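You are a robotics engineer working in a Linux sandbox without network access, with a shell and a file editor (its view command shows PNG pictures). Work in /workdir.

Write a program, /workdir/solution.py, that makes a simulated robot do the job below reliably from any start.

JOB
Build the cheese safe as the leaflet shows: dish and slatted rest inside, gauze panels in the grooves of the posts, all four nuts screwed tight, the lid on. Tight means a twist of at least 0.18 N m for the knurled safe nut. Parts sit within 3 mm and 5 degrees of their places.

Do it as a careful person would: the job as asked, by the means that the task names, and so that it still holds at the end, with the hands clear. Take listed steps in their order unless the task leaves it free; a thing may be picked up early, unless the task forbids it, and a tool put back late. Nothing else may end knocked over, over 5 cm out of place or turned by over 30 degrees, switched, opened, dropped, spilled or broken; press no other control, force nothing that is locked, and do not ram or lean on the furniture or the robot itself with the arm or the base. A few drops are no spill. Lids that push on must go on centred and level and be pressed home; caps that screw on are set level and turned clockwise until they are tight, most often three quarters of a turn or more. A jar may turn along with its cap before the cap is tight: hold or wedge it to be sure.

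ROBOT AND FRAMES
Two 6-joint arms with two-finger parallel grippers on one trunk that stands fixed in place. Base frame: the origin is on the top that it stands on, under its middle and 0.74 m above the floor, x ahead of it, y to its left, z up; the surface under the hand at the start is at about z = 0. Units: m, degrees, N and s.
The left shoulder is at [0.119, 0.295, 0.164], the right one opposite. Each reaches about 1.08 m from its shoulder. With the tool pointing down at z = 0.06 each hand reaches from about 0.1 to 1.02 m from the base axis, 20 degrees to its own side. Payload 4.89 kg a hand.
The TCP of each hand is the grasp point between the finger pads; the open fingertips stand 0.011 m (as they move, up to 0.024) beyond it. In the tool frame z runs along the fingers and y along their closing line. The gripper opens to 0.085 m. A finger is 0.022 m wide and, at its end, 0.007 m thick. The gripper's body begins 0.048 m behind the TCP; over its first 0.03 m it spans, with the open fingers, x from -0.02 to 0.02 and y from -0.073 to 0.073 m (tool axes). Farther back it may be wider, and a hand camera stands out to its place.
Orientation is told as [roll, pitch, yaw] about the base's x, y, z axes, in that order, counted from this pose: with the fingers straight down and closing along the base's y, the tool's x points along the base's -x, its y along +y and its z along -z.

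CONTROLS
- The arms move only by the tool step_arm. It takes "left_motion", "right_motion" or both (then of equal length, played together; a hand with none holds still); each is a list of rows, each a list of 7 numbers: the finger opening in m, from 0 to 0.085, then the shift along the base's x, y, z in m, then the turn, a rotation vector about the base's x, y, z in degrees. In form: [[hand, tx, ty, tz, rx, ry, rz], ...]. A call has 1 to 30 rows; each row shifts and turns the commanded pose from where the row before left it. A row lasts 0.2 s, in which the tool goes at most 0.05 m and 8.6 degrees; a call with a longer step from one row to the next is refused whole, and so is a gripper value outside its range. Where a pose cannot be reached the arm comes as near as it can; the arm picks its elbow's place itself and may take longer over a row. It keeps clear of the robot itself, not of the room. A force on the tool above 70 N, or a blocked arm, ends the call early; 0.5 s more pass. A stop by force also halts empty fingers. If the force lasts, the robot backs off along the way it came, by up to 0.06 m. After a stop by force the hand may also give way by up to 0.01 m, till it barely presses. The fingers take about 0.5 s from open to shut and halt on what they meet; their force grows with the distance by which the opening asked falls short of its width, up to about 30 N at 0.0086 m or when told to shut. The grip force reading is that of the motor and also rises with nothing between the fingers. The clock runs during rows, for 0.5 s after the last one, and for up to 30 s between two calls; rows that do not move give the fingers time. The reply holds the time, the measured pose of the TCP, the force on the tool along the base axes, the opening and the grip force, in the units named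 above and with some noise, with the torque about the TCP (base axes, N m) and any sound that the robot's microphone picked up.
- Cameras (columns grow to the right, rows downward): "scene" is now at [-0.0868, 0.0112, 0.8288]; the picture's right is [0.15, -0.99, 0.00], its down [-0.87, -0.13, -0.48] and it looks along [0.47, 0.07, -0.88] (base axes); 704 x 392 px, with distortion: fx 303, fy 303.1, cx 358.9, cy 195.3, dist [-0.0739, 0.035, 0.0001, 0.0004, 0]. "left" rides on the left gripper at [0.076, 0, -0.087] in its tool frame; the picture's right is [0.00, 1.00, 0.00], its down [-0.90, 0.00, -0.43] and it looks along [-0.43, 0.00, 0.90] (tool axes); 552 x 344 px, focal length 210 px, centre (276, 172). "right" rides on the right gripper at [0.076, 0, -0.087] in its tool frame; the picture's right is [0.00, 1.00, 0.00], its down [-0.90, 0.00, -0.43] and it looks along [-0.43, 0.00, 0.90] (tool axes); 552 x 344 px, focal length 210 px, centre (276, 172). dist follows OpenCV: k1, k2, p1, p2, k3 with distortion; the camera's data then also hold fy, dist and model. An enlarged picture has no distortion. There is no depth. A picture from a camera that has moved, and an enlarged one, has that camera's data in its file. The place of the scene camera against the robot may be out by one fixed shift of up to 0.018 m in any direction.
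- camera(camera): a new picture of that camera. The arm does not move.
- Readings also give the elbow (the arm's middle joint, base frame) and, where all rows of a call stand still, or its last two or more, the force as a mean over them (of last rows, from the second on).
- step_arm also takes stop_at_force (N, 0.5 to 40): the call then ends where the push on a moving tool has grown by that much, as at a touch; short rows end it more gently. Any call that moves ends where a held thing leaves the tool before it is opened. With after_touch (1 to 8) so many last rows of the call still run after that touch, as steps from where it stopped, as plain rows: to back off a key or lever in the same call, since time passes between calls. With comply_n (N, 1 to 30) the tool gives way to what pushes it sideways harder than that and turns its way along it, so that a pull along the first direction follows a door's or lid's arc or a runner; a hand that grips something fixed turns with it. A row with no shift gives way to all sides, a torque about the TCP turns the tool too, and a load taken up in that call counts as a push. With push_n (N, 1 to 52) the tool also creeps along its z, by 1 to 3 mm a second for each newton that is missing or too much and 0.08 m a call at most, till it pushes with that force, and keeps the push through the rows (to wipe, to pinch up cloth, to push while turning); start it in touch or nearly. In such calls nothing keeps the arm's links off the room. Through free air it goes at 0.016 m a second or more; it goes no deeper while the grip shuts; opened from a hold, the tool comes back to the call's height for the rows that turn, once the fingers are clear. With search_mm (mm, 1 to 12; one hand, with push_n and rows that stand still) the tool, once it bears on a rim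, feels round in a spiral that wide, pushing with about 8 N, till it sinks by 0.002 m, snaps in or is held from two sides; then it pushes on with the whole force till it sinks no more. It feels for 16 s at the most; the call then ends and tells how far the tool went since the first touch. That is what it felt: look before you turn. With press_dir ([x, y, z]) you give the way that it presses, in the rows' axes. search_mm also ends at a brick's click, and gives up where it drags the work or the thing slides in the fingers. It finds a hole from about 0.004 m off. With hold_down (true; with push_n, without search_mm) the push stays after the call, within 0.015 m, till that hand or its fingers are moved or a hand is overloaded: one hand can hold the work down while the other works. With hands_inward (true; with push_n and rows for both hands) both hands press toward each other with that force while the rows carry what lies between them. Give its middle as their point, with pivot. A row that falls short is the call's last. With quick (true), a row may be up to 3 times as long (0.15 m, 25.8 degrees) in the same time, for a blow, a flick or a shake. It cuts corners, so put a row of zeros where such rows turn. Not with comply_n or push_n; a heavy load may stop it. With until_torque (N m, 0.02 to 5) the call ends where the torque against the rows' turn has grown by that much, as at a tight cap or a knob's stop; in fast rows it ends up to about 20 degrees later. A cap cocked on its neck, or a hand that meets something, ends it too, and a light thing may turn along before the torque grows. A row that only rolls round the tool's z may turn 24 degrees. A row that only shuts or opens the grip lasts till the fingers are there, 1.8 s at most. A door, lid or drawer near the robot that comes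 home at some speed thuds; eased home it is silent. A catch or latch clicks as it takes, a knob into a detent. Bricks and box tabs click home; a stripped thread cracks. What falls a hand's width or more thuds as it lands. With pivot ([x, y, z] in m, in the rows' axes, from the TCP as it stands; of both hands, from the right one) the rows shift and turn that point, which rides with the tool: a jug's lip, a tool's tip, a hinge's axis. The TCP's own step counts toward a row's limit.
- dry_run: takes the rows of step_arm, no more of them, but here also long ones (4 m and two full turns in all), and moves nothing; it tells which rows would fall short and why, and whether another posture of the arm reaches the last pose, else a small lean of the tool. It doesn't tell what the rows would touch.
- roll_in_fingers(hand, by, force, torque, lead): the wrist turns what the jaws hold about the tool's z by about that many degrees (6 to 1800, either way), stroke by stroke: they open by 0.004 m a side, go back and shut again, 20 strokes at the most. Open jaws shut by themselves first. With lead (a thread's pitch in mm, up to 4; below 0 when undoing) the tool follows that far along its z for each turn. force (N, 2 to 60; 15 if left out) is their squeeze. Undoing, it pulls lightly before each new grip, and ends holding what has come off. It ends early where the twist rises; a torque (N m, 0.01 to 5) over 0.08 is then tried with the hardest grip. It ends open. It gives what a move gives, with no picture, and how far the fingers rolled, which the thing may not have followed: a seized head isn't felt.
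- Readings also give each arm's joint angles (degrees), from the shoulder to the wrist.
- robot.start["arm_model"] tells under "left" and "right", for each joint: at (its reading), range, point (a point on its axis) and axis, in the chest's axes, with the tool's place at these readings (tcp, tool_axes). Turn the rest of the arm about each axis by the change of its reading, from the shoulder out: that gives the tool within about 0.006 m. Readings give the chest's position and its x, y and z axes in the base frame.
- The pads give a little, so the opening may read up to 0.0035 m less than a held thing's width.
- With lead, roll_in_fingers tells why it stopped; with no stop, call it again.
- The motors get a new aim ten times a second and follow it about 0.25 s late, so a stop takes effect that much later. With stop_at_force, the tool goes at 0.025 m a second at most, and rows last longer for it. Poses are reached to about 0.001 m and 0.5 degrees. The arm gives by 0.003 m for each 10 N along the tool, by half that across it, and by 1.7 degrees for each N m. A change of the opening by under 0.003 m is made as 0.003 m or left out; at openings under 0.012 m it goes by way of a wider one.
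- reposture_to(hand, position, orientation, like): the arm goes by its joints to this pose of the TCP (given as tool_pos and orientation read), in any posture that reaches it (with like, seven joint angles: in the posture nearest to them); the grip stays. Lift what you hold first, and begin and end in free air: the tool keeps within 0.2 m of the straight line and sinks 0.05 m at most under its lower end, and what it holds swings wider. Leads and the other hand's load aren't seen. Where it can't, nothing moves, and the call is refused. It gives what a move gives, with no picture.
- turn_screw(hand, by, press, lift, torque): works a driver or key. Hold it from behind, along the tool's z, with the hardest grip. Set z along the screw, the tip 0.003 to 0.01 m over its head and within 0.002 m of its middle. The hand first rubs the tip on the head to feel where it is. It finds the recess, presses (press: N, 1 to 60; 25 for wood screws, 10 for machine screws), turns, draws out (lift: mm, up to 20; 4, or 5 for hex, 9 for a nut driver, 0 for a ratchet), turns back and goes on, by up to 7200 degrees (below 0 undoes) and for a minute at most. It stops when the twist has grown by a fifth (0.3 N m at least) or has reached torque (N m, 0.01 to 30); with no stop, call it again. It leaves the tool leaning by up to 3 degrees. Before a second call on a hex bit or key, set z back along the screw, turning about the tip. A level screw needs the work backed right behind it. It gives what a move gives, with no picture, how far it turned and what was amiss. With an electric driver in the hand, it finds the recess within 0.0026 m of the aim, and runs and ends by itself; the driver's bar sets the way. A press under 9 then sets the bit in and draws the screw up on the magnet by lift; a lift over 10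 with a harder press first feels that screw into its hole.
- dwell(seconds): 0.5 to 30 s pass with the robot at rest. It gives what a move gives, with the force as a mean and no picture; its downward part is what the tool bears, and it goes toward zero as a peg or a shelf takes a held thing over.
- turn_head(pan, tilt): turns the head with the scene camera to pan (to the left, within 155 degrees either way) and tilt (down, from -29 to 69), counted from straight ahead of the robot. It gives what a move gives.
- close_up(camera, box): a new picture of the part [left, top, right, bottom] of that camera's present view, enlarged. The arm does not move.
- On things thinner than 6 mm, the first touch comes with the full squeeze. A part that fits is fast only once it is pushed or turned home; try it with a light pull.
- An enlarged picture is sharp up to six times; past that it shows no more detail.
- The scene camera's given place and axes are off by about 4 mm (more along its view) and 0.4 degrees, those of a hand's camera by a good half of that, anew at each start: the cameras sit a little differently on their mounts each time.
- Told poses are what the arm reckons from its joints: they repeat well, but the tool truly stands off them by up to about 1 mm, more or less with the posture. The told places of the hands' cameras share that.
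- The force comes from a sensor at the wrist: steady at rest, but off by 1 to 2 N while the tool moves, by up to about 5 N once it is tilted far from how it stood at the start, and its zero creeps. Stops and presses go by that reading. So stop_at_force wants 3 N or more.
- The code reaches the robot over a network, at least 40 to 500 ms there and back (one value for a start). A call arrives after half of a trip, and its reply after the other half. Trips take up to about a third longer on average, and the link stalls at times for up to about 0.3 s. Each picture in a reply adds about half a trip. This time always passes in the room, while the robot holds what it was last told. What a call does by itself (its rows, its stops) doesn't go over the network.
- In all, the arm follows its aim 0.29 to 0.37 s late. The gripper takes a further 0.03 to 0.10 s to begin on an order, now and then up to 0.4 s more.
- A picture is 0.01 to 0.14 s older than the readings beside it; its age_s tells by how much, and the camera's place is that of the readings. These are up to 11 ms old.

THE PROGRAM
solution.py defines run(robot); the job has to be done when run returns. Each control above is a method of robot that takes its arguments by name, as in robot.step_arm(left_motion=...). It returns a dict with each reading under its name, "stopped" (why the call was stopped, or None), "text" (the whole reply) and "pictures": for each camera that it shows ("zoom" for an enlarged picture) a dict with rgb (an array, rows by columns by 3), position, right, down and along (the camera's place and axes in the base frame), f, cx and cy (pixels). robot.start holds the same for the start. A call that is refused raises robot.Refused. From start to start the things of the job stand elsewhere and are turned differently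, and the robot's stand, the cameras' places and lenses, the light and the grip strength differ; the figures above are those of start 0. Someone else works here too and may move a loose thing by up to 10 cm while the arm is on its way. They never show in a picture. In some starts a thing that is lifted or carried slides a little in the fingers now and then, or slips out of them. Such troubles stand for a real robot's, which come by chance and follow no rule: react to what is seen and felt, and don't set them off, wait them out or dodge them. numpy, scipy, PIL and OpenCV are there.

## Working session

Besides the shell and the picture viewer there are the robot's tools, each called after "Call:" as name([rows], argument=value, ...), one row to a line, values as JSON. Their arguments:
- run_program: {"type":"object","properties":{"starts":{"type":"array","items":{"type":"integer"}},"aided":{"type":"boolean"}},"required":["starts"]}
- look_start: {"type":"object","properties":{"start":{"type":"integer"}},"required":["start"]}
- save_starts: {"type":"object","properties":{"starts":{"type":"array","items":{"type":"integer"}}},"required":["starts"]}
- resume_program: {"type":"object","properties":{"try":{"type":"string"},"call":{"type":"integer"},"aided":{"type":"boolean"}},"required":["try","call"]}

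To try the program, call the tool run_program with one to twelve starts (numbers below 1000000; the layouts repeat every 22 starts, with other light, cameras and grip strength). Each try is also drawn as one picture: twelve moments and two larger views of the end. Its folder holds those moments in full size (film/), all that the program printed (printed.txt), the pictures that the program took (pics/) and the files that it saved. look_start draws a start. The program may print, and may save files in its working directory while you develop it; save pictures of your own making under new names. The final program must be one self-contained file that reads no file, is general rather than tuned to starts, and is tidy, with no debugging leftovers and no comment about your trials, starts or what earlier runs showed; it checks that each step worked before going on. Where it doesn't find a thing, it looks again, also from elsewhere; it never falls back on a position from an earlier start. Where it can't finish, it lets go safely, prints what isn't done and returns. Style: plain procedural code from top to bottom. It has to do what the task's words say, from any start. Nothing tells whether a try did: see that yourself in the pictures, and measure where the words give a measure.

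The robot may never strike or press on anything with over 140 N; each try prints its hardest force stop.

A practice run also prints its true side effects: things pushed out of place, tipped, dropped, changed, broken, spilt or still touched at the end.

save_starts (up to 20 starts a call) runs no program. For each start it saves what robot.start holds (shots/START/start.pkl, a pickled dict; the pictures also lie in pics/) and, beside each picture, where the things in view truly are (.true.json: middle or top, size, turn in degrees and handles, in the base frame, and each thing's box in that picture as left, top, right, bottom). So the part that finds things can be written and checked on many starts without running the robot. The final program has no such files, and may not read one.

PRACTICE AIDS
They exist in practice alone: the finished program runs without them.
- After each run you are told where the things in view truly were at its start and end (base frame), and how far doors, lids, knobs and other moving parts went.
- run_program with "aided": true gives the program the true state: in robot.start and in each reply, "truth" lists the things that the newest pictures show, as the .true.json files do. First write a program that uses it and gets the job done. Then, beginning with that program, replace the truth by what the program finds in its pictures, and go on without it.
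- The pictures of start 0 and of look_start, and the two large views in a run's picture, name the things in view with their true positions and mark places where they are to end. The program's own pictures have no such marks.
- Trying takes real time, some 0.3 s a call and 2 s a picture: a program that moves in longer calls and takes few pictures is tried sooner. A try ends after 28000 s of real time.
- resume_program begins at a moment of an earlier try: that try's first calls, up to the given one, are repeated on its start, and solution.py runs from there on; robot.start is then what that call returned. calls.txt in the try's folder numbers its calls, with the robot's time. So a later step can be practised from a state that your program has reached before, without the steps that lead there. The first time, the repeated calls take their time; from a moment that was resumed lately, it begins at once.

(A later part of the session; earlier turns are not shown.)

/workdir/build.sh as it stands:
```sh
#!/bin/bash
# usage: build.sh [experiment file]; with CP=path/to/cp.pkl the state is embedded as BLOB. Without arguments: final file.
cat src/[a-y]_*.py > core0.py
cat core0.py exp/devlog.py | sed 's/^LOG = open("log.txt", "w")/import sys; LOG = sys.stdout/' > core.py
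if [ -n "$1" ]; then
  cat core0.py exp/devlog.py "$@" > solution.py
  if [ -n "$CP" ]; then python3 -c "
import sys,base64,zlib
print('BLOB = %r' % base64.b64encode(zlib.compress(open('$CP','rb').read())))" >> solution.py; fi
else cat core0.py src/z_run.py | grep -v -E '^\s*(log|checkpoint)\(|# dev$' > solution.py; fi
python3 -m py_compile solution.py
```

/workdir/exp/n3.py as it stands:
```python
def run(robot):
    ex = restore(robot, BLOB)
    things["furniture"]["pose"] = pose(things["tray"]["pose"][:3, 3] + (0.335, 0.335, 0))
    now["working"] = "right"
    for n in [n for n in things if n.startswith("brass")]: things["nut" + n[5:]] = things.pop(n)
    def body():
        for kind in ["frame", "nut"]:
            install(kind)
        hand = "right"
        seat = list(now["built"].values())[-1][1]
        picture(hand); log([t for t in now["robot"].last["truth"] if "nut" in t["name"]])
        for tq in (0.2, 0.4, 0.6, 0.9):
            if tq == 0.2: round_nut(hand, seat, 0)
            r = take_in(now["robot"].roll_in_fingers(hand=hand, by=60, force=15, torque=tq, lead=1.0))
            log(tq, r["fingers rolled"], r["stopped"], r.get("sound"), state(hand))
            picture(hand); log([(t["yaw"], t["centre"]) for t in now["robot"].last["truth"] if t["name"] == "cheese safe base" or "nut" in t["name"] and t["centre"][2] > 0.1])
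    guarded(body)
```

```bash
cd /workdir && cat src/e_find.py exp/devlog.py src/z_run.py
```

```text
# ---------------------------------------------------------------- looking

TABLE = (0.0, 0.75, -0.6, 0.72)
GOOD = 0.36

# For each kind: the height that it usually stands at, how far it may then lean, and the turns that look different.
STANDS = {
    "safe": (0.0, 0.15, range(0, 180, 3)), "dish": (0.004, 10.0, [0]), "rest": (0.004, 4.0, range(0, 180, 4)),
    "post": (TRAY_TOP, 1.0, range(0, 360, 10)), "long": (TRAY_TOP, 1.0, range(0, 180, 3)),
    "short": (TRAY_TOP, 1.0, range(0, 180, 3)), "frame": (0.018, 0.5, range(0, 180, 3)),
    "lid": (TRAY_TOP, 1.0, range(0, 180, 3)), "nut": (0.004, 6.0, [0]), "rack": (0.0, 0.15, range(0, 360, 3)),
}


def angle_between(a, b):
    return np.degrees(np.arccos(np.clip(unit(a) @ unit(b), -1, 1)))


def view_is_free(hand, T, target, ignore):
    eye = (T @ CAMERA)[:3, 3]
    arms = [p for p in (posture(hand, T), posture(OTHER[hand], tool(OTHER[hand]))) if p]
    spheres = np.vstack([np.vstack(arm_spheres(p)) for p in arms] + [moved(tool(OTHER[hand]), hand_spheres(OPEN))])
    others = solids_of([name for name in things if name not in ignore])
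    return sphere_gap(beads(target, eye, 0.01, 12)[:-3], spheres) > 0 and not hidden(eye, target[None], others)[0]


def look_at(hand, target, distance, earlier=(), ignore=()):
    """Brings a hand's camera to where it sees the target, from another side than in the earlier pictures."""
    roll, options = posture(hand, tool(hand))["roll"], []
    for farther, lean, yaw in itertools.product((0, 0.05), (10, -12, 34, 52), range(-180, 180, 20)):
        T = viewpoint(target, distance + farther, yaw, lean)
        p, ray = posture(hand, T), (T @ CAMERA)[:3, 3] - target
        if p and all(angle_between(ray, camera_of(pic)[:3, 3] - target) > 21 for pic in earlier):
            cost = abs(p["roll"] - roll) / 120 + abs(p["roll"]) / 300 + abs(lean - 10) / 40 + 30 * farther
            options.append((cost + 5 * (not view_is_free(hand, T, target, ignore)), T))
    for _, T in sorted(options, key=lambda option: option[0]):
        way = clearance(hand, [T]) > 0.015 and route(hand, T)
        if way and is_taken(hand, way):
            return send(hand, way)
    return False


def fits(kind, T, pics, slack, ignore=(), **options):
    """The part's pose in the pictures and how sure that is, which is less where the colour is not the part's."""
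    T, share = fit(kind, T, pics, slack, ignore=ignore, **options)
    colour = max(colour_share(kind, T, pic, ignore) for pic in pics)
    log("   fit", kind, show(T), "share %.2f" % share, now.get("weak"), "colour %.2f" % colour, "zoom %.1f" % (pics[-1]["f"] / FOCAL))
    return T, share * min(0.6 + 0.7 * colour, 1.0)


def slack_of(kind, shift, lean):
    """How far the pose of a part that stands about upright may be off."""
    spin = 0.001 if kind in ROUND else min(np.degrees(shift / np.abs(SHAPES[kind]["points"][:, 0]).max()), 6)
    return shift, shift, min(shift, 0.0006 + 0.0006 * lean), lean, 0.1 if kind in PANELS else lean, spin


def measure(hand, name, shift):
    """Fits a thing in a close picture near its known pose. Returns the picture, or None when the thing is not there."""
    kind, T = things[name]["kind"], things[name]["pose"]
    pic = picture(hand, bounds(kind, T, 0.004 + 2 * shift))
    slack = slack_of(kind, shift, 0.7 if kind in ROUND else STANDS[kind][1]) if tilt_of(T) < 5 else (0.0012,) * 3 + (0.7,) * 3
    T, share = fits(kind, T, [pic], slack, [name], axes=T[:3, :3])
    if share < GOOD:
        return None
    things[name]["pose"] = T
    return pic


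def spot(hand, kind, pic, area):
    """Searches an area of a picture for an upright thing and checks the best matches in close pictures."""
    height, lean, yaws = STANDS[kind]
    slack = slack_of(kind, 0.003, lean)
    matches = [fits(kind, T, [pic], slack) for T in search(kind, pic, area, pose(height * Z), yaws)]
    for T, share in sorted(matches, key=lambda match: -match[1]):
        if share > 0.7 * GOOD:
            T, share = fits(kind, T, [picture(hand, bounds(kind, T, 0.012))], slack)
            if share > GOOD + 0.05:
                return note(kind, kind, T)


def area_round(place, radius):
    return (max(place[0] - radius, TABLE[0]), min(place[0] + radius, TABLE[1]),
            max(place[1] - radius, TABLE[2]), min(place[1] + radius, TABLE[3]))


def inspect(hand, name, kind, place, radius, distance):
    """Pictures a place from two sides. Returns the likeliest pose of a part there, and how sure that is."""
    corners, pics = place + (radius + 0.8 * size_of(kind)) * np.array(list(itertools.product((-1, 1), (-1, 1), (-0.3, 0.3)))), []
    for _ in range(2):
        if look_at(hand, place, distance, pics, [name]):
            pics.append(picture(hand, corners))
    if not pics:
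        return None, 0.0
    T = hunt(kind, pics, place, radius, [name])
    for lean in (5, 2):
        T, share = fits(kind, T, pics, (0.002,) * 3 + (lean,) * 3, [name])
    if kind in OVERTURNS and T[2, 2] < 0:
        T = T @ OVERTURNS[kind]
    if kind in ROUND:
        T[:3, :3] = turn(np.degrees(np.arctan2(T[1, 2], T[0, 2])) * Z) @ turn(tilt_of(T) * Y)
    if tilt_of(T) < 6:
        level, level_share = fits(kind, pose(T[:3, 3], yaw=yaw_of(T)), pics, (0.002,) * 3 + (0.01, 0.01, 1), [name])
        T, share = (level, level_share) if level_share > share - 0.05 else (T, share)
    log("inspected", name, len(pics), show(T), "%.2f" % share, "hunt %.2f" % now["hunt"][0])
    return T, share


def confirm(hand, name):
    """Looks closely at a thing that is thought to lie at its noted place, and forgets it when it is not there."""
    kind = things[name]["kind"]
    T, share = inspect(hand, name, kind, middle_of(kind, things[name]["pose"]), 0.02, 0.135 + 1.3 * size_of(kind))
    if share < GOOD + 0.06:
        del things[name]
        return False
    for other in [n for n in things if things[n]["kind"] == kind and apart(things[n]["pose"], T)[0] < 0.02]:
        del things[other]
    note(name, kind, T)
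    return True


def locate(name, kind, near):
    """Looks for a thing round a place, and then over the table in ever wider circles."""
    things.pop(name, None)
    near = np.array([near[0], near[1], 0.03])
    cells = [np.array([x, y, 0.03]) for x in (0.12, 0.32, 0.52) for y in np.arange(-0.48, 0.7, 0.2)]
    cells = [cell for cell in sorted(cells, key=lambda cell: np.linalg.norm(cell - near)) if np.linalg.norm(cell - near) < 0.5]
    for place in [near] + cells:
        if now["working"] is None or SIDE[now["working"]] * place[1] < -0.12 and not any(now["held"].values()):
            work_with("left" if place[1] > 0 else "right")
        T, share = inspect(now["working"], name, kind, place, 0.13, 0.33)
        if share > 0.7 * GOOD:
            note(name, kind, T)
            if confirm(now["working"], name):
                return
    raise Trouble("the %s was not found" % name)


def lookout(hand, target):
    """A high tool pose from which the camera sees the target, with the arm's first joint as it stands."""
    wrist = now["foot"][hand] + turn(posture(hand, tool(hand))["pan"] * Z) @ (0.38, -SIDE[hand] * OFFSET, 0.63)
    R = DOWN
    for _ in range(4):
        eye = wrist + R @ (CAMERA[:3, 3] + WRIST * Z)
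        R = swing(DOWN @ CAMERA[:3, :3] @ unit([0, -0.25, 1]), unit(target - eye)) @ DOWN
    return pose(wrist + WRIST * R[:, 2], R)


def survey(hand, wanted, area):
    """Looks over an area from above, without swinging the shoulder across things that are not yet known."""
    middle = np.array([area[0] + area[1], area[2] + area[3], 0.06]) / 2
    for offset in ((0, 0, 0), (-0.12, 0, 0), (0.12, 0, 0), (0, 0.15, 0), (0, -0.15, 0)):
        send(hand, arc(hand, tool(hand), lookout(hand, middle + offset)) or [])
        pic = picture(hand)
        for name in wanted:
            if name not in things:
                spot(hand, name, pic, area)
        if all(name in things for name in wanted):
            return pic
    raise Trouble("the %s was not found" % " and the ".join(name for name in wanted if name not in things))


def note_cloth(pic):
    """Notes a heap of blue cloth as a hill of cylinders, so that the arms keep off it."""
    cell = 0.004
    grid, uv, shown = ground_grid(pic, TABLE[:2] + (TABLE[2] - 0.15, 0.0), 0.02, cell)
    mask = np.uint8((sample(likeness(pic, "blue"), uv) > 0.15) & shown)
    count, labels, sizes, _ = cv2.connectedComponentsWithStats(cv2.morphologyEx(mask, cv2.MORPH_CLOSE, np.ones((5, 5))))
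    heaps = [k for k in range(1, count) if sizes[k, 4] * cell ** 2 > 0.008]
    if not heaps:
        return
    rim = max(cv2.findContours(np.uint8(labels == max(heaps, key=lambda k: sizes[k, 4])), cv2.RETR_EXTERNAL, cv2.CHAIN_APPROX_NONE)[0], key=len)
    depth = cv2.distanceTransform(cv2.drawContours(0 * mask, [rim], 0, 1, -1), cv2.DIST_L2, 5) * cell
    solids = []
    for inset, height in ((0.004, 0.03), (0.025, 0.065), (0.045, 0.10), (0.06, 0.13)):
        left = depth - inset
        for _ in range(6 if inset < 0.01 else 2):
            i, j = np.unravel_index(left.argmax(), left.shape)
            if left[i, j] > 0.004:
                solids.append(cylinder(*grid[i, j, :2], left[i, j], 0, height))
                left = cv2.circle(left, (int(j), int(i)), int(left[i, j] / cell), 0, -1)
    SHAPES["cloth"] = shape(solids)
    note("cloth", "cloth", np.eye(4))


def brass_spots(pic, area):
    """The middles of the nut-sized brass patches that a picture shows in the area."""
    cell = 0.0015
    grid, uv, shown = ground_grid(pic, area, 0.013, cell)
    brass = np.float32((sample(likeness(pic, "brass") - likeness(pic, "wood"), uv) > 0.1) & shown)
    disc = cv2.getStructuringElement(cv2.MORPH_ELLIPSE, (17, 17))
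    filled, spots = cv2.filter2D(brass, -1, disc / disc.sum()), []
    while filled.max() > 0.35 and len(spots) < 8:
        i, j = np.unravel_index(filled.argmax(), filled.shape)
        near = np.linalg.norm(grid - grid[i, j], axis=2) < 0.018
        spots.append(grid[near & (brass > 0)].mean(0))
        filled[np.linalg.norm(grid - spots[-1], axis=2) < 0.023] = 0
    return spots


def calibrate(hand):
    """Finds how the camera sits on its hand, from views of the base with the hand rolled, and from a touch on it."""
    above, pics = things["safe"]["pose"][:3, 3] + 0.25 * Z, []
    pan = posture(hand, pose(above, DOWN))["pan"]
    for roll in (-120, 120, 0):
        T = pose(above, pointing(pan + roll))
        way = route(hand, T)
        if way:
            travel(hand, T, way)
            pics.append(measure(hand, "safe", 0.003))
    if len(pics) < 2 or None in pics:
        raise Trouble("the %s camera has no good view of the base" % hand)
    base, _ = fits("safe", things["safe"]["pose"], pics, (0.003, 0.003, 0.002, 0.1, 0.1, 1.0), ["safe"], calibrate=True)
    things["safe"]["pose"] = base
    touches = [base @ pose((0.042 * side, 0, BASE_TOP + tip_reach(0)), pointing(yaw)) for side in (1, -1) for yaw in (90, -90)]
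    touch = max(touches, key=lambda T: min(clearance(hand, [raised(T, h) for h in (0.01, 0.08, 0.15)], 0.0), 0.012) - apart(T, tool(hand))[1] / 1e5)
    set_grip(hand, 0.0)
    travel(hand, raised(touch, 0.012))
    if creep(hand, raised(touch, -0.008)):
        raise Trouble("the %s hand did not feel the base" % hand)
    error = tool(hand)[2, 3] - touch[2, 3]
    send(hand, line(tool(hand), raised(touch, 0.15), 0.03), still=0)
    if abs(error) > 0.007:
        raise Trouble("the %s hand felt the base at a wrong height" % hand)
    things["safe"]["pose"] = raised(base, error)
    now["mount"][hand] = inverse(CAMERA) @ pose(-error * Z) @ CAMERA @ now["mount"][hand]
    log("mount", hand, show(now["mount"][hand]), len(pics), "touch error %.1f" % (error * 1e3), show(things["safe"]["pose"]))


import pickle, base64, zlib, time, traceback
LOG = open("log.txt", "w")
T0 = time.time()
def log(*a):
    print("%6.1f" % now["reply"].get("clock", 0), *a, *(["wall %.0f cpu %.0f" % (time.time() - T0, time.process_time())] if a[0] == "CHECKPOINT" else []), file=LOG, flush=True)
def show(T):
    return "[%.1f %.1f %.1f | %.1f %.1f %.1f]" % (*(T[:3, 3] * 1e3), *Rotation.from_matrix(T[:3, :3]).as_euler("xyz", degrees=True))
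def state(h):
    r = now["reply"]
    return "tool %s F %s T %s w %.4f g %.0f" % (show(tool(h) @ pose(R=DOWN)), r[h + "_force"], r[h + "_torque"], r[h + "_grip_width"], r[h + "_grasp_force"])
class Counting:
    def __init__(s, r, n=0): s.r, s.n, s.start, s.Refused = r, n, r.start, r.Refused
    def __getattr__(s, k):
        def f(**kw):
            s.n += 1
            out = getattr(s.r, k)(**kw)
            s.last = out
            return out
        return f
def checkpoint(label, **extra):
    n = now["robot"].n
    log("CHECKPOINT", label, "call", n)
    pickle.dump(dict(things=things, now={k: v for k, v in now.items() if k not in ("robot", "reply")}, reply={k: v for k, v in now["reply"].items() if k != "pictures"}, cloth=SHAPES.get("cloth"), extra=extra, n=n), open("cp_%d.pkl" % n, "wb"))
def restore(robot, blob):
    d = pickle.loads(zlib.decompress(base64.b64decode(blob)))
    things.clear(); things.update(d["things"]); now.clear(); now.update(d["now"]); now.update(robot=Counting(robot, d["n"]), reply=d["reply"])
    if d["cloth"]: SHAPES["cloth"] = d["cloth"]
    SHAPES["safe"] = merged([("base", np.eye(4)), *now["built"].values()])
    return d["extra"]
def guarded(f):
    try: f()
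    except Exception as e:
        log(traceback.format_exc()); print("FAILED", repr(e)); checkpoint("failed")


def finish():
    """Puts back what is still held and takes both hands clear."""
    for hand in sorted(HANDS, key=lambda hand: hand != now["working"]):
        try:
            if now["held"][hand]:
                lift_clear(hand)
                put_down(hand, now["held"][hand]["from"])
            if "rack" in things:
                park(hand)
        except (Trouble, now["robot"].Refused) as trouble:
            print("The %s hand could not be cleared: %s." % (hand, trouble))


def run(robot):
    robot = Counting(robot)  # dev
    begin(robot)
    to_do = [kind for kind, (_, places, _, _) in STEPS.items() for _ in places]
    try:
        get_ready()
        checkpoint("ready")
        while to_do:
            install(to_do[0])
            to_do.pop(0)
        print("The cheese safe is built.")
    except (Trouble, robot.Refused) as trouble:
        log(traceback.format_exc())
        checkpoint("failed")
        print("Stopped because %s. Not yet in place: %s." % (trouble, ", ".join(to_do)))
    finish()
```

```bash
cd /workdir && cat src/f_hand.py
```

```text
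# ---------------------------------------------------------------- choosing a grasp

ANY_WAY, STEEPEST = range(0, 360, 20), 72
LEANS = [0] + [sign * lean for lean in (15, 28, 40, 52, 65, 80, 95, 110, 125, 140, 155, 170) for sign in (-1, 1)]

# For each kind: points between the pads, how far the fingertips go beyond them, the part's width there,
# the opening for the approach, and the hand's possible turns about the part.
GRIPS = {
    "dish": ([(0, 0, 0.0145)], 0.006, 0.042, 0.058, ANY_WAY),
    "rest": ([(0, 0, 0.040)], 0.007, 0.018, 0.026, (0, 180)),
    "post": ([(0, 0, 0.102)], 0.010, 0.024, 0.040, (0, 90, 180, 270)),
    "long": ([(0, 0, 0.101)], 0.009, 0.006, 0.022, (0, 180)),
    "short": ([(0, 0, 0.101)], 0.009, 0.006, 0.022, (0, 180)),
    "frame": ([(0, 0.0625, 0.006), (0, -0.0625, 0.006)], 0.008, 0.035, 0.043, (0, 180)),
    "lid": ([(0, 0, 0.036)], 0.010, 0.026, 0.044, (0, 90, 180, 270)),
    "nut": ([(0, 0, 0.0105)], 0.0075, 0.0265, 0.038, ANY_WAY),
}


def grasp_pose(kind, point, yaw, lean, back=0.0):
    """The tool's pose in the part's axes."""
    _, beyond, width, _, _ = GRIPS[kind]
    R = pointing(yaw, lean)
    beyond -= back + 0.008 * min(abs(np.sin(np.radians(lean))), 0.6)
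    return pose(turn(yaw * Z) @ point - (tip_reach(width) - beyond) * R[:, 2], R)


def backed_off(T, by):
    """A tool pose farther up, in a direction that keeps the fingers on either side of what is between them."""
    return shifted(T, by * unit(Z - T[2, 1] * T[:3, 1]))


def awkwardness(hand, T):
    """The cost of a tool pose: nothing for fingers down with the last joint in its middle, without end when out of reach."""
    lean = angle_between(T[:3, 2], -Z)
    p = lean < STEEPEST and posture(hand, T)
    return lean / 50 + abs(p["roll"]) / 400 if p and abs(p["roll"]) < ROLL_LIMIT - 8 else np.inf


def cramp(hand, T, width, rise, ignore):
    """The cost of little room round the hand at a pose and on its way up from there; without end where it would touch."""
    room = clearance(hand, [T], width, ignore, load=False) + 0.01
    if room > 0.0105:
        room = min(room, clearance(hand, [backed_off(T, h) for h in (0.02, rise / 2, rise)], width, ignore, load=False) + 0.004)
    return max(0.02 - room, 0) * 60 if room > 0.0105 else np.inf


def best_place(hand, kind, grasp, places, rise):
    """Of a part's possible places, the number of the one that the hand reaches best with this grasp, and its cost."""
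    best = (np.inf, None)
    for cost, k in sorted((awkwardness(hand, place @ grasp), k) for k, place in enumerate(places)):
        if cost < best[0]:
            best = min(best, (cost + cramp(hand, places[k] @ grasp, GRIPS[kind][2] + 0.009, rise, []), k), key=lambda b: b[0])
    return best


def can_reach(hand, T):
    """Whether the hand has a clear way to a grasp."""
    way = route(hand, backed_off(T, 0.04))
    return way is not None and is_taken(hand, way + [backed_off(T, -0.002)])


def plan_grasp(hand, name, places, rise):
    """The best grasp with which the hand can both take the part where it is and set it in one of these places, or None."""
    kind = things[name]["kind"]
    points, _, _, wide, yaws = GRIPS[kind]
    parts = [things[name]["pose"]] + ([things[name]["pose"] @ OVERTURNS[kind]] if kind in OVERTURNS else [])
    body, queue = placed(SHAPES[kind]["solids"], np.eye(4)), []
    for part, point, yaw, lean, back in itertools.product(parts, points, yaws, LEANS, (0, 0.0025, 0.005)):
        grasp = grasp_pose(kind, point, yaw, lean, back)
        blind = kind == "long" and lean > -15
        to_take = awkwardness(hand, part @ grasp) + 150 * back + lean / 500 + 1.5 * blind
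        to_set = min(angle_between(place[:3, :3] @ grasp[:3, 2], -Z) for place in places[:4]) if to_take < np.inf else 90
        if to_set < STEEPEST:
            heapq.heappush(queue, (to_take + to_set / 50, len(queue), to_take, grasp, part))
    while queue and queue[0][0] < np.inf:
        cost, number, to_take, grasp, part = heapq.heappop(queue)
        if to_take is None:
            log("plan", name, "cost %.2f" % cost, show(grasp @ pose(R=DOWN)))
            if can_reach(hand, part @ grasp):
                things[name]["pose"] = part
                return grasp
        elif solid_gap(moved(grasp, hand_spheres(wide)), body) > 0.0005:
            cost = to_take + cramp(hand, part @ grasp, wide, 0.06, [name])
            if cost < np.inf:
                heapq.heappush(queue, (cost + best_place(hand, kind, grasp, places, rise)[0], number, None, grasp, part))
    return None


# ---------------------------------------------------------------- taking and setting down

def measure_held(hand):
    """Finds how the part sits between the fingers: about as it was taken, or, where it has slid, anew."""
    held = now["held"][hand]
    name = held["name"]
    kind = things[name]["kind"]
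    pic = picture(hand, bounds(kind, things[name]["pose"], 0.008))
    T, sag, spin = tool(hand), 1.2 if kind in ("frame", "lid") else 0.3, 1.5 if kind == "lid" else 0.3
    sink = 0.0003 if kind in PANELS else 0.004
    options = {"axes": T[:3, :3], "about": apply(T, (0, 0, 0.012))}
    part, share = fits(kind, T @ held["taken"], [pic], (0.0006, 0.0004, 0.0003, sag, sag, spin), [name], **options)
    slid, slid_share = fits(kind, T @ held["taken"], [pic], (0.003, 0.0004, sink, sag, 4.0, spin), [name], **options)
    log("held", name, show(inverse(T) @ part @ inverse(held["taken"])), "%.2f" % share, "wide", show(inverse(T) @ slid @ inverse(held["taken"])), "%.2f" % slid_share, "SLID" * int(slid_share > share + 0.1))
    if slid_share > share + 0.1:
        part, share, held["taken"] = slid, slid_share, inverse(T) @ slid
    if share > 0.8 * GOOD:
        held["pose"], things[name]["pose"] = inverse(T) @ part, part


def pick(hand, name, grasp):
    """Takes a part with this grasp, after a last look from just above it."""
    _, _, width, wide, _ = GRIPS[things[name]["kind"]]
    set_grip(hand, wide)
    first = things[name]["pose"]
    travel(hand, backed_off(first @ grasp, 0.04))
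    seen = measure(hand, name, 0.003)
    if seen and apart(first, things[name]["pose"])[0] > 0.0015:
        send(hand, line(tool(hand), backed_off(things[name]["pose"] @ grasp, 0.04)))
        seen = measure(hand, name, 0.0015)
    if not seen:
        raise Trouble("the %s is not where it was" % name)
    part = things[name]["pose"]
    send(hand, line(tool(hand), backed_off(part @ grasp, 0.036)), still=1)
    if not creep(hand, part @ grasp, 0.003, 5.0):
        send(hand, [backed_off(tool(hand), 0.0012)])
    arrived = apart(tool(hand), part @ grasp)[0] < 0.0045
    log("at grasp", name, arrived, show(inverse(part @ grasp) @ tool(hand)), state(hand))
    if arrived:
        set_grip(hand, 0.0)
        log("closed", state(hand))
    if not arrived or abs(opening(hand) + 0.0008 - width) > 0.0028:
        set_grip(hand, wide)
        send(hand, line(tool(hand), backed_off(part @ grasp, 0.04), 0.01))
        raise Trouble("the fingers did not get hold of the %s" % name)
    between = inverse(tool(hand)) @ part
    between[1, 3] -= apply(between, grasp[:3, 3])[1]
    now["held"][hand] = {"name": name, "pose": between, "taken": between, "width": width, "from": part}
    lift_clear(hand)
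    measure_held(hand)


def let_go(hand, rise=0.04):
    """Opens the fingers a little and draws them off upward."""
    now["held"][hand] = None
    set_grip(hand, opening(hand) + 0.009)
    send(hand, line(tool(hand), backed_off(tool(hand), rise), 0.012))


def put_down(hand, T):
    """Sets the held part down at a pose outside the safe."""
    goal = T @ inverse(now["held"][hand]["pose"])
    travel(hand, raised(goal, 0.03))
    creep(hand, raised(goal, -0.004), 0.003, 4.0)
    let_go(hand)


# ---------------------------------------------------------------- setting a part into the safe

def aim(hand, place, height):
    """The tool pose that has the held part at this height over its place in the safe."""
    return raised(things["safe"]["pose"] @ place, height) @ inverse(now["held"][hand]["pose"])


def miss(hand, place):
    """Where the held part stands against its place, in the place's axes."""
    return inverse(things["safe"]["pose"] @ place) @ things[now["held"][hand]["name"]]["pose"]


def line_up(hand, place, height):
    """Holds the part over its place, measuring both the part and the safe."""
    travel(hand, aim(hand, place, height + 0.012))
    measure_held(hand)
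    if measure(hand, "safe", 0.002) is None:
        raise Trouble("the safe is not where it was")
    send(hand, line(tool(hand), aim(hand, place, height)))
    measure_held(hand)
    measure(hand, "safe", 0.001)
    log("lined up", show(miss(hand, place)), "safe", show(things["safe"]["pose"]))


def sink(hand, place, height):
    """Lowers the held part through free air or along its guides, going on past a light rub."""
    for limit in (8.0, 10.0, 12.0):
        if creep(hand, aim(hand, place, height), 0.005, limit) or miss(hand, place)[2, 3] < height + 0.003:
            return True
    return False


def wiggle(hand, place, radius):
    """Presses lightly and feels round in a spiral."""
    pressed, turns = aim(hand, place, miss(hand, place)[2, 3] - 0.0022), np.arange(28) * np.pi / 5
    send(hand, [shifted(pressed, radius * min(a / 8, 1) * np.array([np.cos(a), np.sin(a), 0])) for a in turns] + [pressed], still=1)


def enter(hand, place, entry):
    """Lowers the held part past the height where it meets a rim; where it lands on the rim, it feels round for the way in."""
    below = max(entry - 0.007, -0.002)
    for radius in (0.0018, 0.0024, 0.003, 0.004, None):
        through = creep(hand, aim(hand, place, below), 0.0015)
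        log("entry %.0f radius" % (entry * 1e3), radius, through, show(miss(hand, place)), state(hand))
        if through or miss(hand, place)[2, 3] < entry - min(0.0032, 0.55 * entry):
            return True
        if radius is None:
            return False
        if radius > 0.002:
            send(hand, [aim(hand, place, entry + 0.004)])
            measure_held(hand)
            creep(hand, aim(hand, place, below), 0.0015)
        wiggle(hand, place, radius)


def level_on_posts(hand, place, entry):
    """Stands a panel on the tops of its two posts, beside the grooves: that levels it in the fingers and tells its height."""
    held, beside = now["held"][hand], place @ pose(0.0075 * Y)
    send(hand, line(tool(hand), aim(hand, beside, entry + 0.012), 0.005), still=0)
    if creep(hand, aim(hand, beside, entry - 0.008), 0.002, 7.0):
        return False
    off = miss(hand, beside)
    log("levelled", show(off), state(hand))
    grip = apply(inverse(held["pose"]), (0, 0, 0.012))
    level = pose(yaw=yaw_of(off), R=turn(np.degrees(np.arctan2(off[2, 1], off[2, 2])) * X) @ turn(yaw_of(off) * Z))
    level[:3, 3] = apply(off, grip) - level[:3, :3] @ grip
    level[2, 3] = entry
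    held["pose"] = held["taken"] = inverse(tool(hand)) @ things["safe"]["pose"] @ beside @ level
    send(hand, line(tool(hand), aim(hand, beside, entry + 0.009), 0.005) + [aim(hand, place, entry + 0.009)])
    measure_held(hand)
    measure(hand, "safe", 0.001)
    return True


def enter_grooves(hand, place, entry):
    """Sets a panel's one corner in its groove, draws that post outward with it, and swings the other corner down.

    It feels from side to side as it goes.
    """
    held = now["held"][hand]
    end = np.sign(apply(inverse(held["pose"]), CAMERA[:3, 3])[0])
    corner = end * SHAPES[things[held["name"]]["kind"]]["solids"][0, 3] * X
    tilt = np.degrees(0.005 / abs(corner[0]))

    def held_at(inset, depth, slope, sway):
        part = pose(corner + (-end * inset, sway, entry - depth), turn(end * slope * Y)) @ pose(-corner)
        return things["safe"]["pose"] @ place @ part @ inverse(held["pose"])

    sways = 0.0018 * np.sin(np.arange(1, 25) * np.pi / 4)
    first = [held_at(0.0022, depth, tilt, sway) for depth, sway in zip(np.linspace(-0.002, 0.005, 16), sways)]
    over = [held_at(inset, 0.005, tilt, 0) for inset in (0.001, 0, -0.0008, -0.0012)]
    second = [held_at(-0.0012, 0.005 + 0.002 * t, tilt * (1 - t), sway) for t, sway in zip(np.linspace(0.2, 1, 24), sways)]
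    send(hand, line(tool(hand), held_at(0.0022, -0.003, tilt, 0), 0.005), still=1)
    ok = send(hand, first + over, still=0, stop_at_force=10.0)
    log("corner", ok, show(miss(hand, place)), state(hand))
    ok = ok and send(hand, second, still=0, stop_at_force=10.0)
    log("swung", ok, show(miss(hand, place)), state(hand))
    ok = ok and creep(hand, aim(hand, place, entry - 0.02), 0.002, 6.0)
    log("in grooves", ok, show(miss(hand, place)), state(hand))
    return ok


def lower(hand, place, entries):
    """Lowers the held part into its place, slowly at the heights where it enters something."""
    is_panel = things[now["held"][hand]["name"]]["kind"] in PANELS
    for entry in entries:
        if is_panel and not (level_on_posts(hand, place, entry) and enter_grooves(hand, place, entry)):
            return False
        if not is_panel and not (sink(hand, place, entry + 0.003) and enter(hand, place, entry)):
            return False
    if miss(hand, place)[2, 3] > 0.006 and not sink(hand, place, 0.004):
        return False
    for limit in (4.0, 8.0):
        creep(hand, aim(hand, place, -0.006), limit=limit)
        log("seated", show(miss(hand, place)), state(hand))
        if miss(hand, place)[2, 3] < 0.003:
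            return True
        wiggle(hand, place, 0.0015)
    return False


def sits_in(hand, name, place):
    """Whether a picture, from here or from elsewhere, shows the part within a small distance of its place."""
    kind, pics = things[name]["kind"], []
    lean, spin = 0.25 if kind in ("post", *PANELS) else 1.0, 0.001 if kind in ROUND else 1.0
    for _ in range(3):
        measure(hand, "safe", 0.0015)
        there = things["safe"]["pose"] @ place
        pics.append(picture(hand, bounds(kind, there, 0.008)))
        T, share = fits(kind, there, pics[-1:], (0.001, 0.001, 0.002, lean, lean, spin), [name], axes=there[:3, :3])
        log("placed", name, show(inverse(there) @ T), "%.2f" % share)
        if share > GOOD and np.linalg.norm(middle_of(kind, T) - middle_of(kind, there)) < 0.003 and apart(T, there)[1] < 5:
            things[name]["pose"] = T
            return True
        if len(pics) == 3 or not look_at(hand, middle_of(kind, there), 0.14 + 1.3 * size_of(kind), pics, [name, "safe"]):
            return False


def spin_down(hand, strokes):
    """Runs a loose nut down its rod in long strokes of the wrist, ending early where it turns stiffly."""
    for _ in range(strokes):
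        roll, wide = (STROKE / 13 * tool(hand)[:3, 2]).tolist(), now["grip"][hand]
        forth = [[0.024, 0, 0, 0, 0, 0, 0], [0.024, 0, 0, -0.001, 0, 0, 0]] + [[0.024, 0, 0, 0, *roll]] * 13
        back = [[wide, 0, 0, 0, 0, 0, 0], [wide, 0, 0, 0.001, 0, 0, 0]] + [[wide, 0, 0, 0, *(-np.array(roll)).tolist()]] * 13
        stiff = take_in(now["robot"].step_arm(**{hand + "_motion": forth}, until_torque=0.12))["stopped"]
        log("stroke", stiff, state(hand))
        if stiff:
            return
        take_in(now["robot"].step_arm(**{hand + "_motion": back}))


def round_nut(hand, seat, roll):
    """Brings the open fingers down round the nut on a rod, with the arm's last joint at this angle."""
    set_grip(hand, 0.036)
    grasps = [grasp_pose("nut", (0, 0, 0.0105), yaw, 0, 0.004) for yaw in range(0, 360, 4)]
    grasp = min(grasps, key=lambda grasp: abs(posture(hand, things["safe"]["pose"] @ seat @ grasp)["roll"] - roll))
    travel(hand, raised(things["safe"]["pose"] @ seat @ grasp, 0.03))
    if not measure(hand, "safe", 0.002):
        raise Trouble("the safe is not where it was")
    goal = things["safe"]["pose"] @ seat @ grasp
    send(hand, line(tool(hand), raised(goal, 0.022)), still=0)
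    creep(hand, goal, 0.004, 6.0)
    log("at nut", show(inverse(goal) @ tool(hand)), state(hand))


def screw_tight(hand, name, place):
    """Turns a nut that sits on its rod down onto the frame, until it is tight there. Returns its place."""
    seat = raised(place, -NUT_REST)
    round_nut(hand, seat, STROKE / 2)
    spin_down(hand, 6)
    for _ in range(5):
        reply = take_in(now["robot"].roll_in_fingers(hand=hand, by=900, force=15, torque=TIGHT, lead=1000 * PITCH))
        log("rolled", reply.get("fingers rolled"), reply["stopped"], state(hand), reply.get("sound") or "")
        set_grip(hand, 0.04)
        send(hand, line(tool(hand), raised(tool(hand), 0.025), 0.015), still=1)
        if "torque asked for" in (reply["stopped"] or "") and sits_in(hand, name, seat):
            return seat
        round_nut(hand, seat, 0)
    raise Trouble("the %s did not get tight" % name)


def build_in(name, place):
    """Makes a part that sits in its place a piece of the safe's shape."""
    now["built"][name] = (things.pop(name)["kind"], place)
    SHAPES["safe"] = merged([("base", np.eye(4)), *now["built"].values()])
```

```bash
cd /workdir && cat src/g_steps.py; cat lg.sh
```

```text
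# ---------------------------------------------------------------- getting ready

def look_round():
    """Finds the base and both trays, and notes what the arms must keep off."""
    for hand in HANDS:
        send(hand, line(tool(hand), raised(tool(hand), 0.39 - tool(hand)[2, 3])), still=0)
    pic = survey("right", ("safe", "frame", "lid"), (0.08, 0.5, -0.45, 0.25))
    tray = things["frame"]["pose"][:3, 3] * (1, 1, 0) - 0.056 * X
    note("tray", "tray", pose(tray))
    note("leaflet", "leaflet", pose(tray + (0.16, -0.075, 0)))
    note("furniture", "beyond", pose(tray + (0.335, 0.335, 0)))
    note_cloth(pic)
    for k, place in enumerate(brass_spots(pic, area_round(tray, 0.33))):
        note("nut %d" % k, "nut", pose(place * (1, 1, 0)))
    pic = survey("left", ("rack",), (0.15, 0.55, 0.15, 0.6))
    rack = things.pop("rack")["pose"]
    note("rack", "tray", rack)
    for k, (kind, T) in enumerate(RACK):
        note("%s %d" % (kind, k), kind, rack @ T)
    for name in ("rest", "dish"):
        spot("left", name, pic, area_round(rack[:3, 3] + 0.1 * X, 0.35))


def sliding_way(grasp, goal):
    """The clearest way along which the right hand can slide the base to the goal, and how much room it has."""
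    start, best = things["safe"]["pose"], (-1.0, None)
    now["held"]["right"] = {"name": "safe", "pose": inverse(grasp), "width": 0.043}
    for share, turned in ((0.5, 0.5), (0.7, 0.0), (0.25, 0.0), (0.25, 1.0), (0.0, 0.0)):
        place = start[:3, 3] + (goal - start)[:3, 3] * (share, 1, 0)
        between = pose(place, turn(turned * wrap(yaw_of(goal) - yaw_of(start)) * Z) @ start[:3, :3])
        way = line(start @ grasp, between @ grasp, 0.012, 4.0) + line(between @ grasp, goal @ grasp, 0.012, 4.0)
        rooms = np.minimum([clearance("right", [T], 0.044, ["table"]) for T in [start @ grasp] + way], 0.015)
        best = max(best, (rooms.min() - min(rooms[0], 0) + 0.1 * rooms.mean(), way), key=lambda b: b[0])
    now["held"]["right"] = None
    return best


def draw_base_out():
    """Slides the base to the free ground between the trays, where both arms reach all of it."""
    middle = (things["rack"]["pose"][:3, 3] + things["tray"]["pose"][:3, 3]) / 2
    for _ in range(4):
        base = things["safe"]["pose"]
        goal = pose((0.41, middle[1], base[2, 3]), yaw=90 + 180 * np.round((yaw_of(base) - 90) / 180))
        if apart(base, goal)[0] < 0.03 and apart(base, goal)[1] < 15:
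            return
        options = []
        for side in (1, -1):
            for yaw in (90, -90):
                grasp = pose((side * 0.0412, 0, 0.038), pointing(yaw))
                if cramp("right", base @ grasp, 0.044, 0.15, ["safe"]) < 0.5:
                    options.append((sliding_way(grasp, goal)[0] - abs(posture("right", base @ grasp)["roll"]) / 1e5, grasp))
        room, grasp = max(options, key=lambda option: option[0], default=(-1, None))
        log("drag room", room)
        if room < -0.004:
            raise Trouble("there is no room to slide the base out")
        set_grip("right", 0.047)
        travel("right", raised(base @ grasp, 0.15))
        if measure("right", "safe", 0.002):
            base = things["safe"]["pose"]
            send("right", line(tool("right"), raised(base @ grasp, 0.14)), still=0)
            if creep("right", raised(base @ grasp, 0.01), 0.005, 6.0):
                creep("right", raised(base @ grasp, -0.004))
                log("in slot", show(inverse(base) @ tool("right")), state("right"))
                if tool("right")[2, 3] < base[2, 3] + 0.04:
                    send("right", [raised(tool("right"), 0.001)])
                    set_grip("right", 0.0)
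                    grasp = inverse(base) @ tool("right")
                    if opening("right") > 0.038:
                        send("right", sliding_way(grasp, goal)[1] or [], stop_at_force=25.0)
                        things["safe"]["pose"] = tool("right") @ inverse(grasp)
                    set_grip("right", 0.046)
            send("right", line(tool("right"), raised(tool("right"), 0.19 - tool("right")[2, 3]), 0.02))
        if not measure("right", "safe", 0.003):
            locate("safe", "safe", things["safe"]["pose"][:3, 3])
    raise Trouble("the base could not be slid out")


def get_ready():
    look_round()
    work_with("right")
    calibrate("right")
    draw_base_out()
    work_with("left")
    calibrate("left")


# ---------------------------------------------------------------- the steps of the leaflet

# For each kind, in the leaflet's order: the hand that sets it in, its places in the safe, its turns that are all
# the same there, and the heights over its place at which it enters something.
STEPS = {
    "dish": ("left", [pose(SEAT * Z)], ANY_WAY, [0.005]),
    "rest": ("left", [pose(SEAT * Z)], (0, 180), [0.005]),
    "post": ("left", [pose((x, y, SEAT), yaw=yaw) for (x, y), yaw in zip(CORNERS, (180, 270, 0, 90))], (0,), [0.144, 0.121, 0.005]),
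    "long": ("left", [pose((0, y, BASE_TOP)) for y in (-0.062, 0.062)], (0, 180), [0.111]),
    "short": ("left", [pose((x, 0, BASE_TOP), yaw=90) for x in (-0.095, 0.095)], (0, 180), [0.111]),
    "frame": ("right", [pose(0.131 * Z)], (0, 180), [0.028, 0.004]),
    "nut": ("right", [pose((x, y, 0.143 + NUT_REST)) for x, y in CORNERS], ANY_WAY, [0.016 - NUT_REST]),
    "lid": ("right", [pose(0.135 * Z)], (0, 180), [0.008]),
}


def free_places(kind):
    _, places, turns, _ = STEPS[kind]
    return [place @ pose(yaw=yaw) for place in places for yaw in turns
            if all(other != kind or apart(place, taken)[0] > 0.01 for other, taken in now["built"].values())]


def spare_places(name, landings):
    """Poses in which a part can rest on the free ground between the robot and the safe."""
    kind, places = things[name]["kind"], []
    others = solids_of([other for other in things if other not in (name, "table")])
    for x, y, yaw, R in itertools.product((0.18, 0.25), (0, -0.1, 0.1), range(0, 360, 45), landings):
        T = pose(R=turn(yaw * Z) @ R)
        corners = bounds(kind, T, 0)
        T = shifted(T, (x, y + things["safe"]["pose"][1, 3], -corners[:, 2].min()) - corners.mean(0) * (1, 1, 0))
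        if solid_gap(moved(T, part_spheres(kind)), others) > 0.02:
            places.append(T)
    return places


def take_for(name, places, rise):
    """Takes a part with a hand that can bring it to one of these places. Returns that hand and the place's number."""
    kind = things[name]["kind"]
    for hand in (STEPS[kind][0], OTHER[STEPS[kind][0]]):
        work_with(hand)
        grasp = plan_grasp(hand, name, places, rise) if places else None
        if grasp is not None:
            pick(hand, name, grasp)
            return hand, best_place(hand, kind, grasp, places, rise)[1]
    return None, None


def restack(name):
    """Sets a part that cannot go straight into the safe down anew: upright, or failing that on its side."""
    for landings in (LANDINGS[:1], LANDINGS[2:]):
        places = [] if things[name]["kind"] in PANELS else spare_places(name, landings)
        hand, number = take_for(name, places, 0.04)
        if hand:
            put_down(hand, places[number])
            return
    if not things.pop("cloth", None):
        raise Trouble("no hand can take the %s" % name)


def set_in(name):
    """Takes a part from where it lies and sets it into a free place of the safe. Returns that place, or None."""
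    kind = things[name]["kind"]
    places, entries = free_places(kind), STEPS[kind][3]
    hand, number = take_for(name, [things["safe"]["pose"] @ place for place in places], entries[0] + 0.03)
    if hand is None:
        return restack(name)
    place = places[number]
    for _ in range(3):
        line_up(hand, place, entries[0] + 0.014)
        checkpoint(name + " lined up", place=place)
        if lower(hand, place, entries):
            if kind == "lid":
                creep(hand, aim(hand, place, -0.008), 0.001, 12.0)
            let_go(hand)
            return place if sits_in(hand, name, place) else None
        creep(hand, aim(hand, place, entries[0] + 0.02), 0.005, 20.0)
    raise Trouble("the %s did not go in" % name)


def regain(name):
    """After a mishap: frees the hand and finds the safe again. Returns the part's place if it has ended up in one."""
    hand = now["working"]
    if now["held"][hand]:
        lift_clear(hand)
        put_down(hand, now["held"][hand]["from"])
    set_grip(hand, 0.04)
    lift_clear(hand)
    if not (look_at(hand, middle_of("safe", things["safe"]["pose"]), 0.3, ignore=["safe", name]) and measure(hand, "safe", 0.004)):
        locate("safe", "safe", things["safe"]["pose"][:3, 3])
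    last = inverse(things["safe"]["pose"]) @ things[name]["pose"]
    place = min(free_places(things[name]["kind"]), key=lambda place: np.dot(apart(place, last), (1, 1e-4)))
    return place if np.hypot(*(place - last)[:2, 3]) < 0.015 and sits_in(now["working"], name, place) else None


def next_part(kind):
    """The name of the next loose part of a kind, with its pose known."""
    hand = STEPS[kind][0]
    work_with(hand)
    for name in sorted((name for name in things if things[name]["kind"] == kind), key=lambda name: things[name]["pose"][1, 3]):
        if name in things and (kind not in ROUND or confirm(hand, name)):
            return name
    name = "%s %d" % (kind, 10 + len(now["built"]))
    locate(name, kind, things["rack"]["pose"][:3, 3] + 0.23 * X if hand == "left" else things["tray"]["pose"][:3, 3] - 0.2 * X)
    return name


def install(kind):
    """Sets one part of a kind into the safe, starting anew from wherever it is when something goes wrong."""
    name = next_part(kind)
    for _ in range(7):
        try:
            place = set_in(name)
        except Trouble as trouble:
            log("TROUBLE", trouble)
            checkpoint("trouble " + name)
            if "no hand" in str(trouble):
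                raise
            place = regain(name)
        if place is not None:
            build_in(name, screw_tight(now["working"], name, place) if kind == "nut" else place)
            checkpoint(name + " done")
            return
        locate(name, kind, middle_of(kind, things[name]["pose"]))
    raise Trouble("the %s could not be set in" % name)
#!/bin/bash
# lg.sh run start [from-pattern] : log without the fit lines
grep -v '   fit ' runs/$1_start$2/log.txt | sed -E -e 's/stopped in row/row/; s/the force on the tool changed by as much as was asked; *(the *)?[a-z]*/touch/; s/ w 0\.0([0-9]{3}) g [0-9]+/ w\1/' ${NT:+-e 's/tool \[[^]]*\] //'} | awk -v p="$3" 'p==""||f||$0~p{f=1;print}' | grep -v -E '^  +[A-Za-z^~]|^Trace|^$' | cut -c1-${W:-200}
```

```bash
cd /workdir && tail -c 300 solution.py | head -c 100; echo; grep -n "spin_down" solution.py; ls -la runs/019_start147/cp_392.pkl; CP=runs/019_start147/cp_392.pkl ./build.sh exp/n3.py
```

```text
8GIsy1BkfL81GtMEtQnJP6C0oNbHfU+CWc2Wmfpr4uJ889kuC+h39wF3ieRH7GpQ9SI54c/wAB964ET7TtuoIwTvMhrseShzks2t
1547:def spin_down(hand, strokes):
1578:    spin_down(hand, 6)
-rw-r--r-- 1 agent agent 6965 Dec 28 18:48 runs/019_start147/cp_392.pkl
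```

Call:
resume_program(try="019_start147", call=392, aided=true)

```text
start 147: the program ran to its end; ended at 851 s after 90 calls; force stops 0; side effects: none; picture: runs/025_start147/film.png
truly, at the start (base frame, m): cheese safe base middle [0.216, -0.039, 0.08], turned 122.0 degrees; grooved safe post middle [0.275, 0.384, 0.066], turned 90.0 degrees; grooved safe post middle [0.275, 0.318, 0.066], turned 90.0 degrees; grooved safe post middle [0.275, 0.252, 0.066], turned 90.0 degrees; long gauze panel middle [0.425, 0.285, 0.063], turned -90.0 degrees; long gauze panel middle [0.49, 0.285, 0.063], turned -90.0 degrees; short gauze panel middle [0.355, 0.354, 0.063], turned -90.0 degrees; short gauze panel middle [0.355, 0.216, 0.063], turned -90.0 degrees; little vinegar dish middle [0.563, 0.163, 0.018], turned 159.0 degrees; slatted cheese rest middle [0.627, 0.386, 0.026], turned -31.0 degrees; safe top frame middle [0.436, -0.385, 0.024], turned -90.0 degrees; cheese safe lid middle [0.292, -0.333, 0.03], turned -90.0 degrees; knurled safe nut middle [0.16, -0.379, 0.009], turned 120.0 degrees; knurled safe nut middle [0.275, -0.491, 0.017], turned 19.0 degrees; knurled safe nut middle [0.39, -0.236, 0.009], turned 86.0 degrees; knurled safe nut middle [0.321, -0.499, 0.017], turned -90.0 degrees
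truly, at the end (base frame, m): cheese safe base middle [0.411, -0.052, 0.08], turned 90.0 degrees; grooved safe post middle [0.349, 0.043, 0.073], turned -90.0 degrees; grooved safe post middle [0.473, 0.044, 0.073], turned -180.0 degrees; grooved safe post middle [0.474, -0.147, 0.073], turned 90.0 degrees; grooved safe post middle [0.35, -0.148, 0.073], turned 0.0 degrees; long gauze panel middle [0.473, -0.052, 0.076], turned -90.0 degrees; long gauze panel middle [0.349, -0.052, 0.076], turned -90.0 degrees; short gauze panel middle [0.412, -0.148, 0.076], turned -180.0 degrees; short gauze panel middle [0.412, 0.043, 0.076], turned 0.0 degrees; little vinegar dish middle [0.411, -0.052, 0.025], turned 109.0 degrees; slatted cheese rest middle [0.411, -0.052, 0.037], turned -90.0 degrees; safe top frame middle [0.412, -0.053, 0.137], turned 90.0 degrees; cheese safe lid middle [0.292, -0.333, 0.03], turned -90.0 degrees; knurled safe nut middle [0.16, -0.379, 0.009], turned 120.0 degrees; knurled safe nut middle [0.275, -0.491, 0.017], turned 19.0 degrees; knurled safe nut middle [0.39, -0.236, 0.009], turned 86.0 degrees
```

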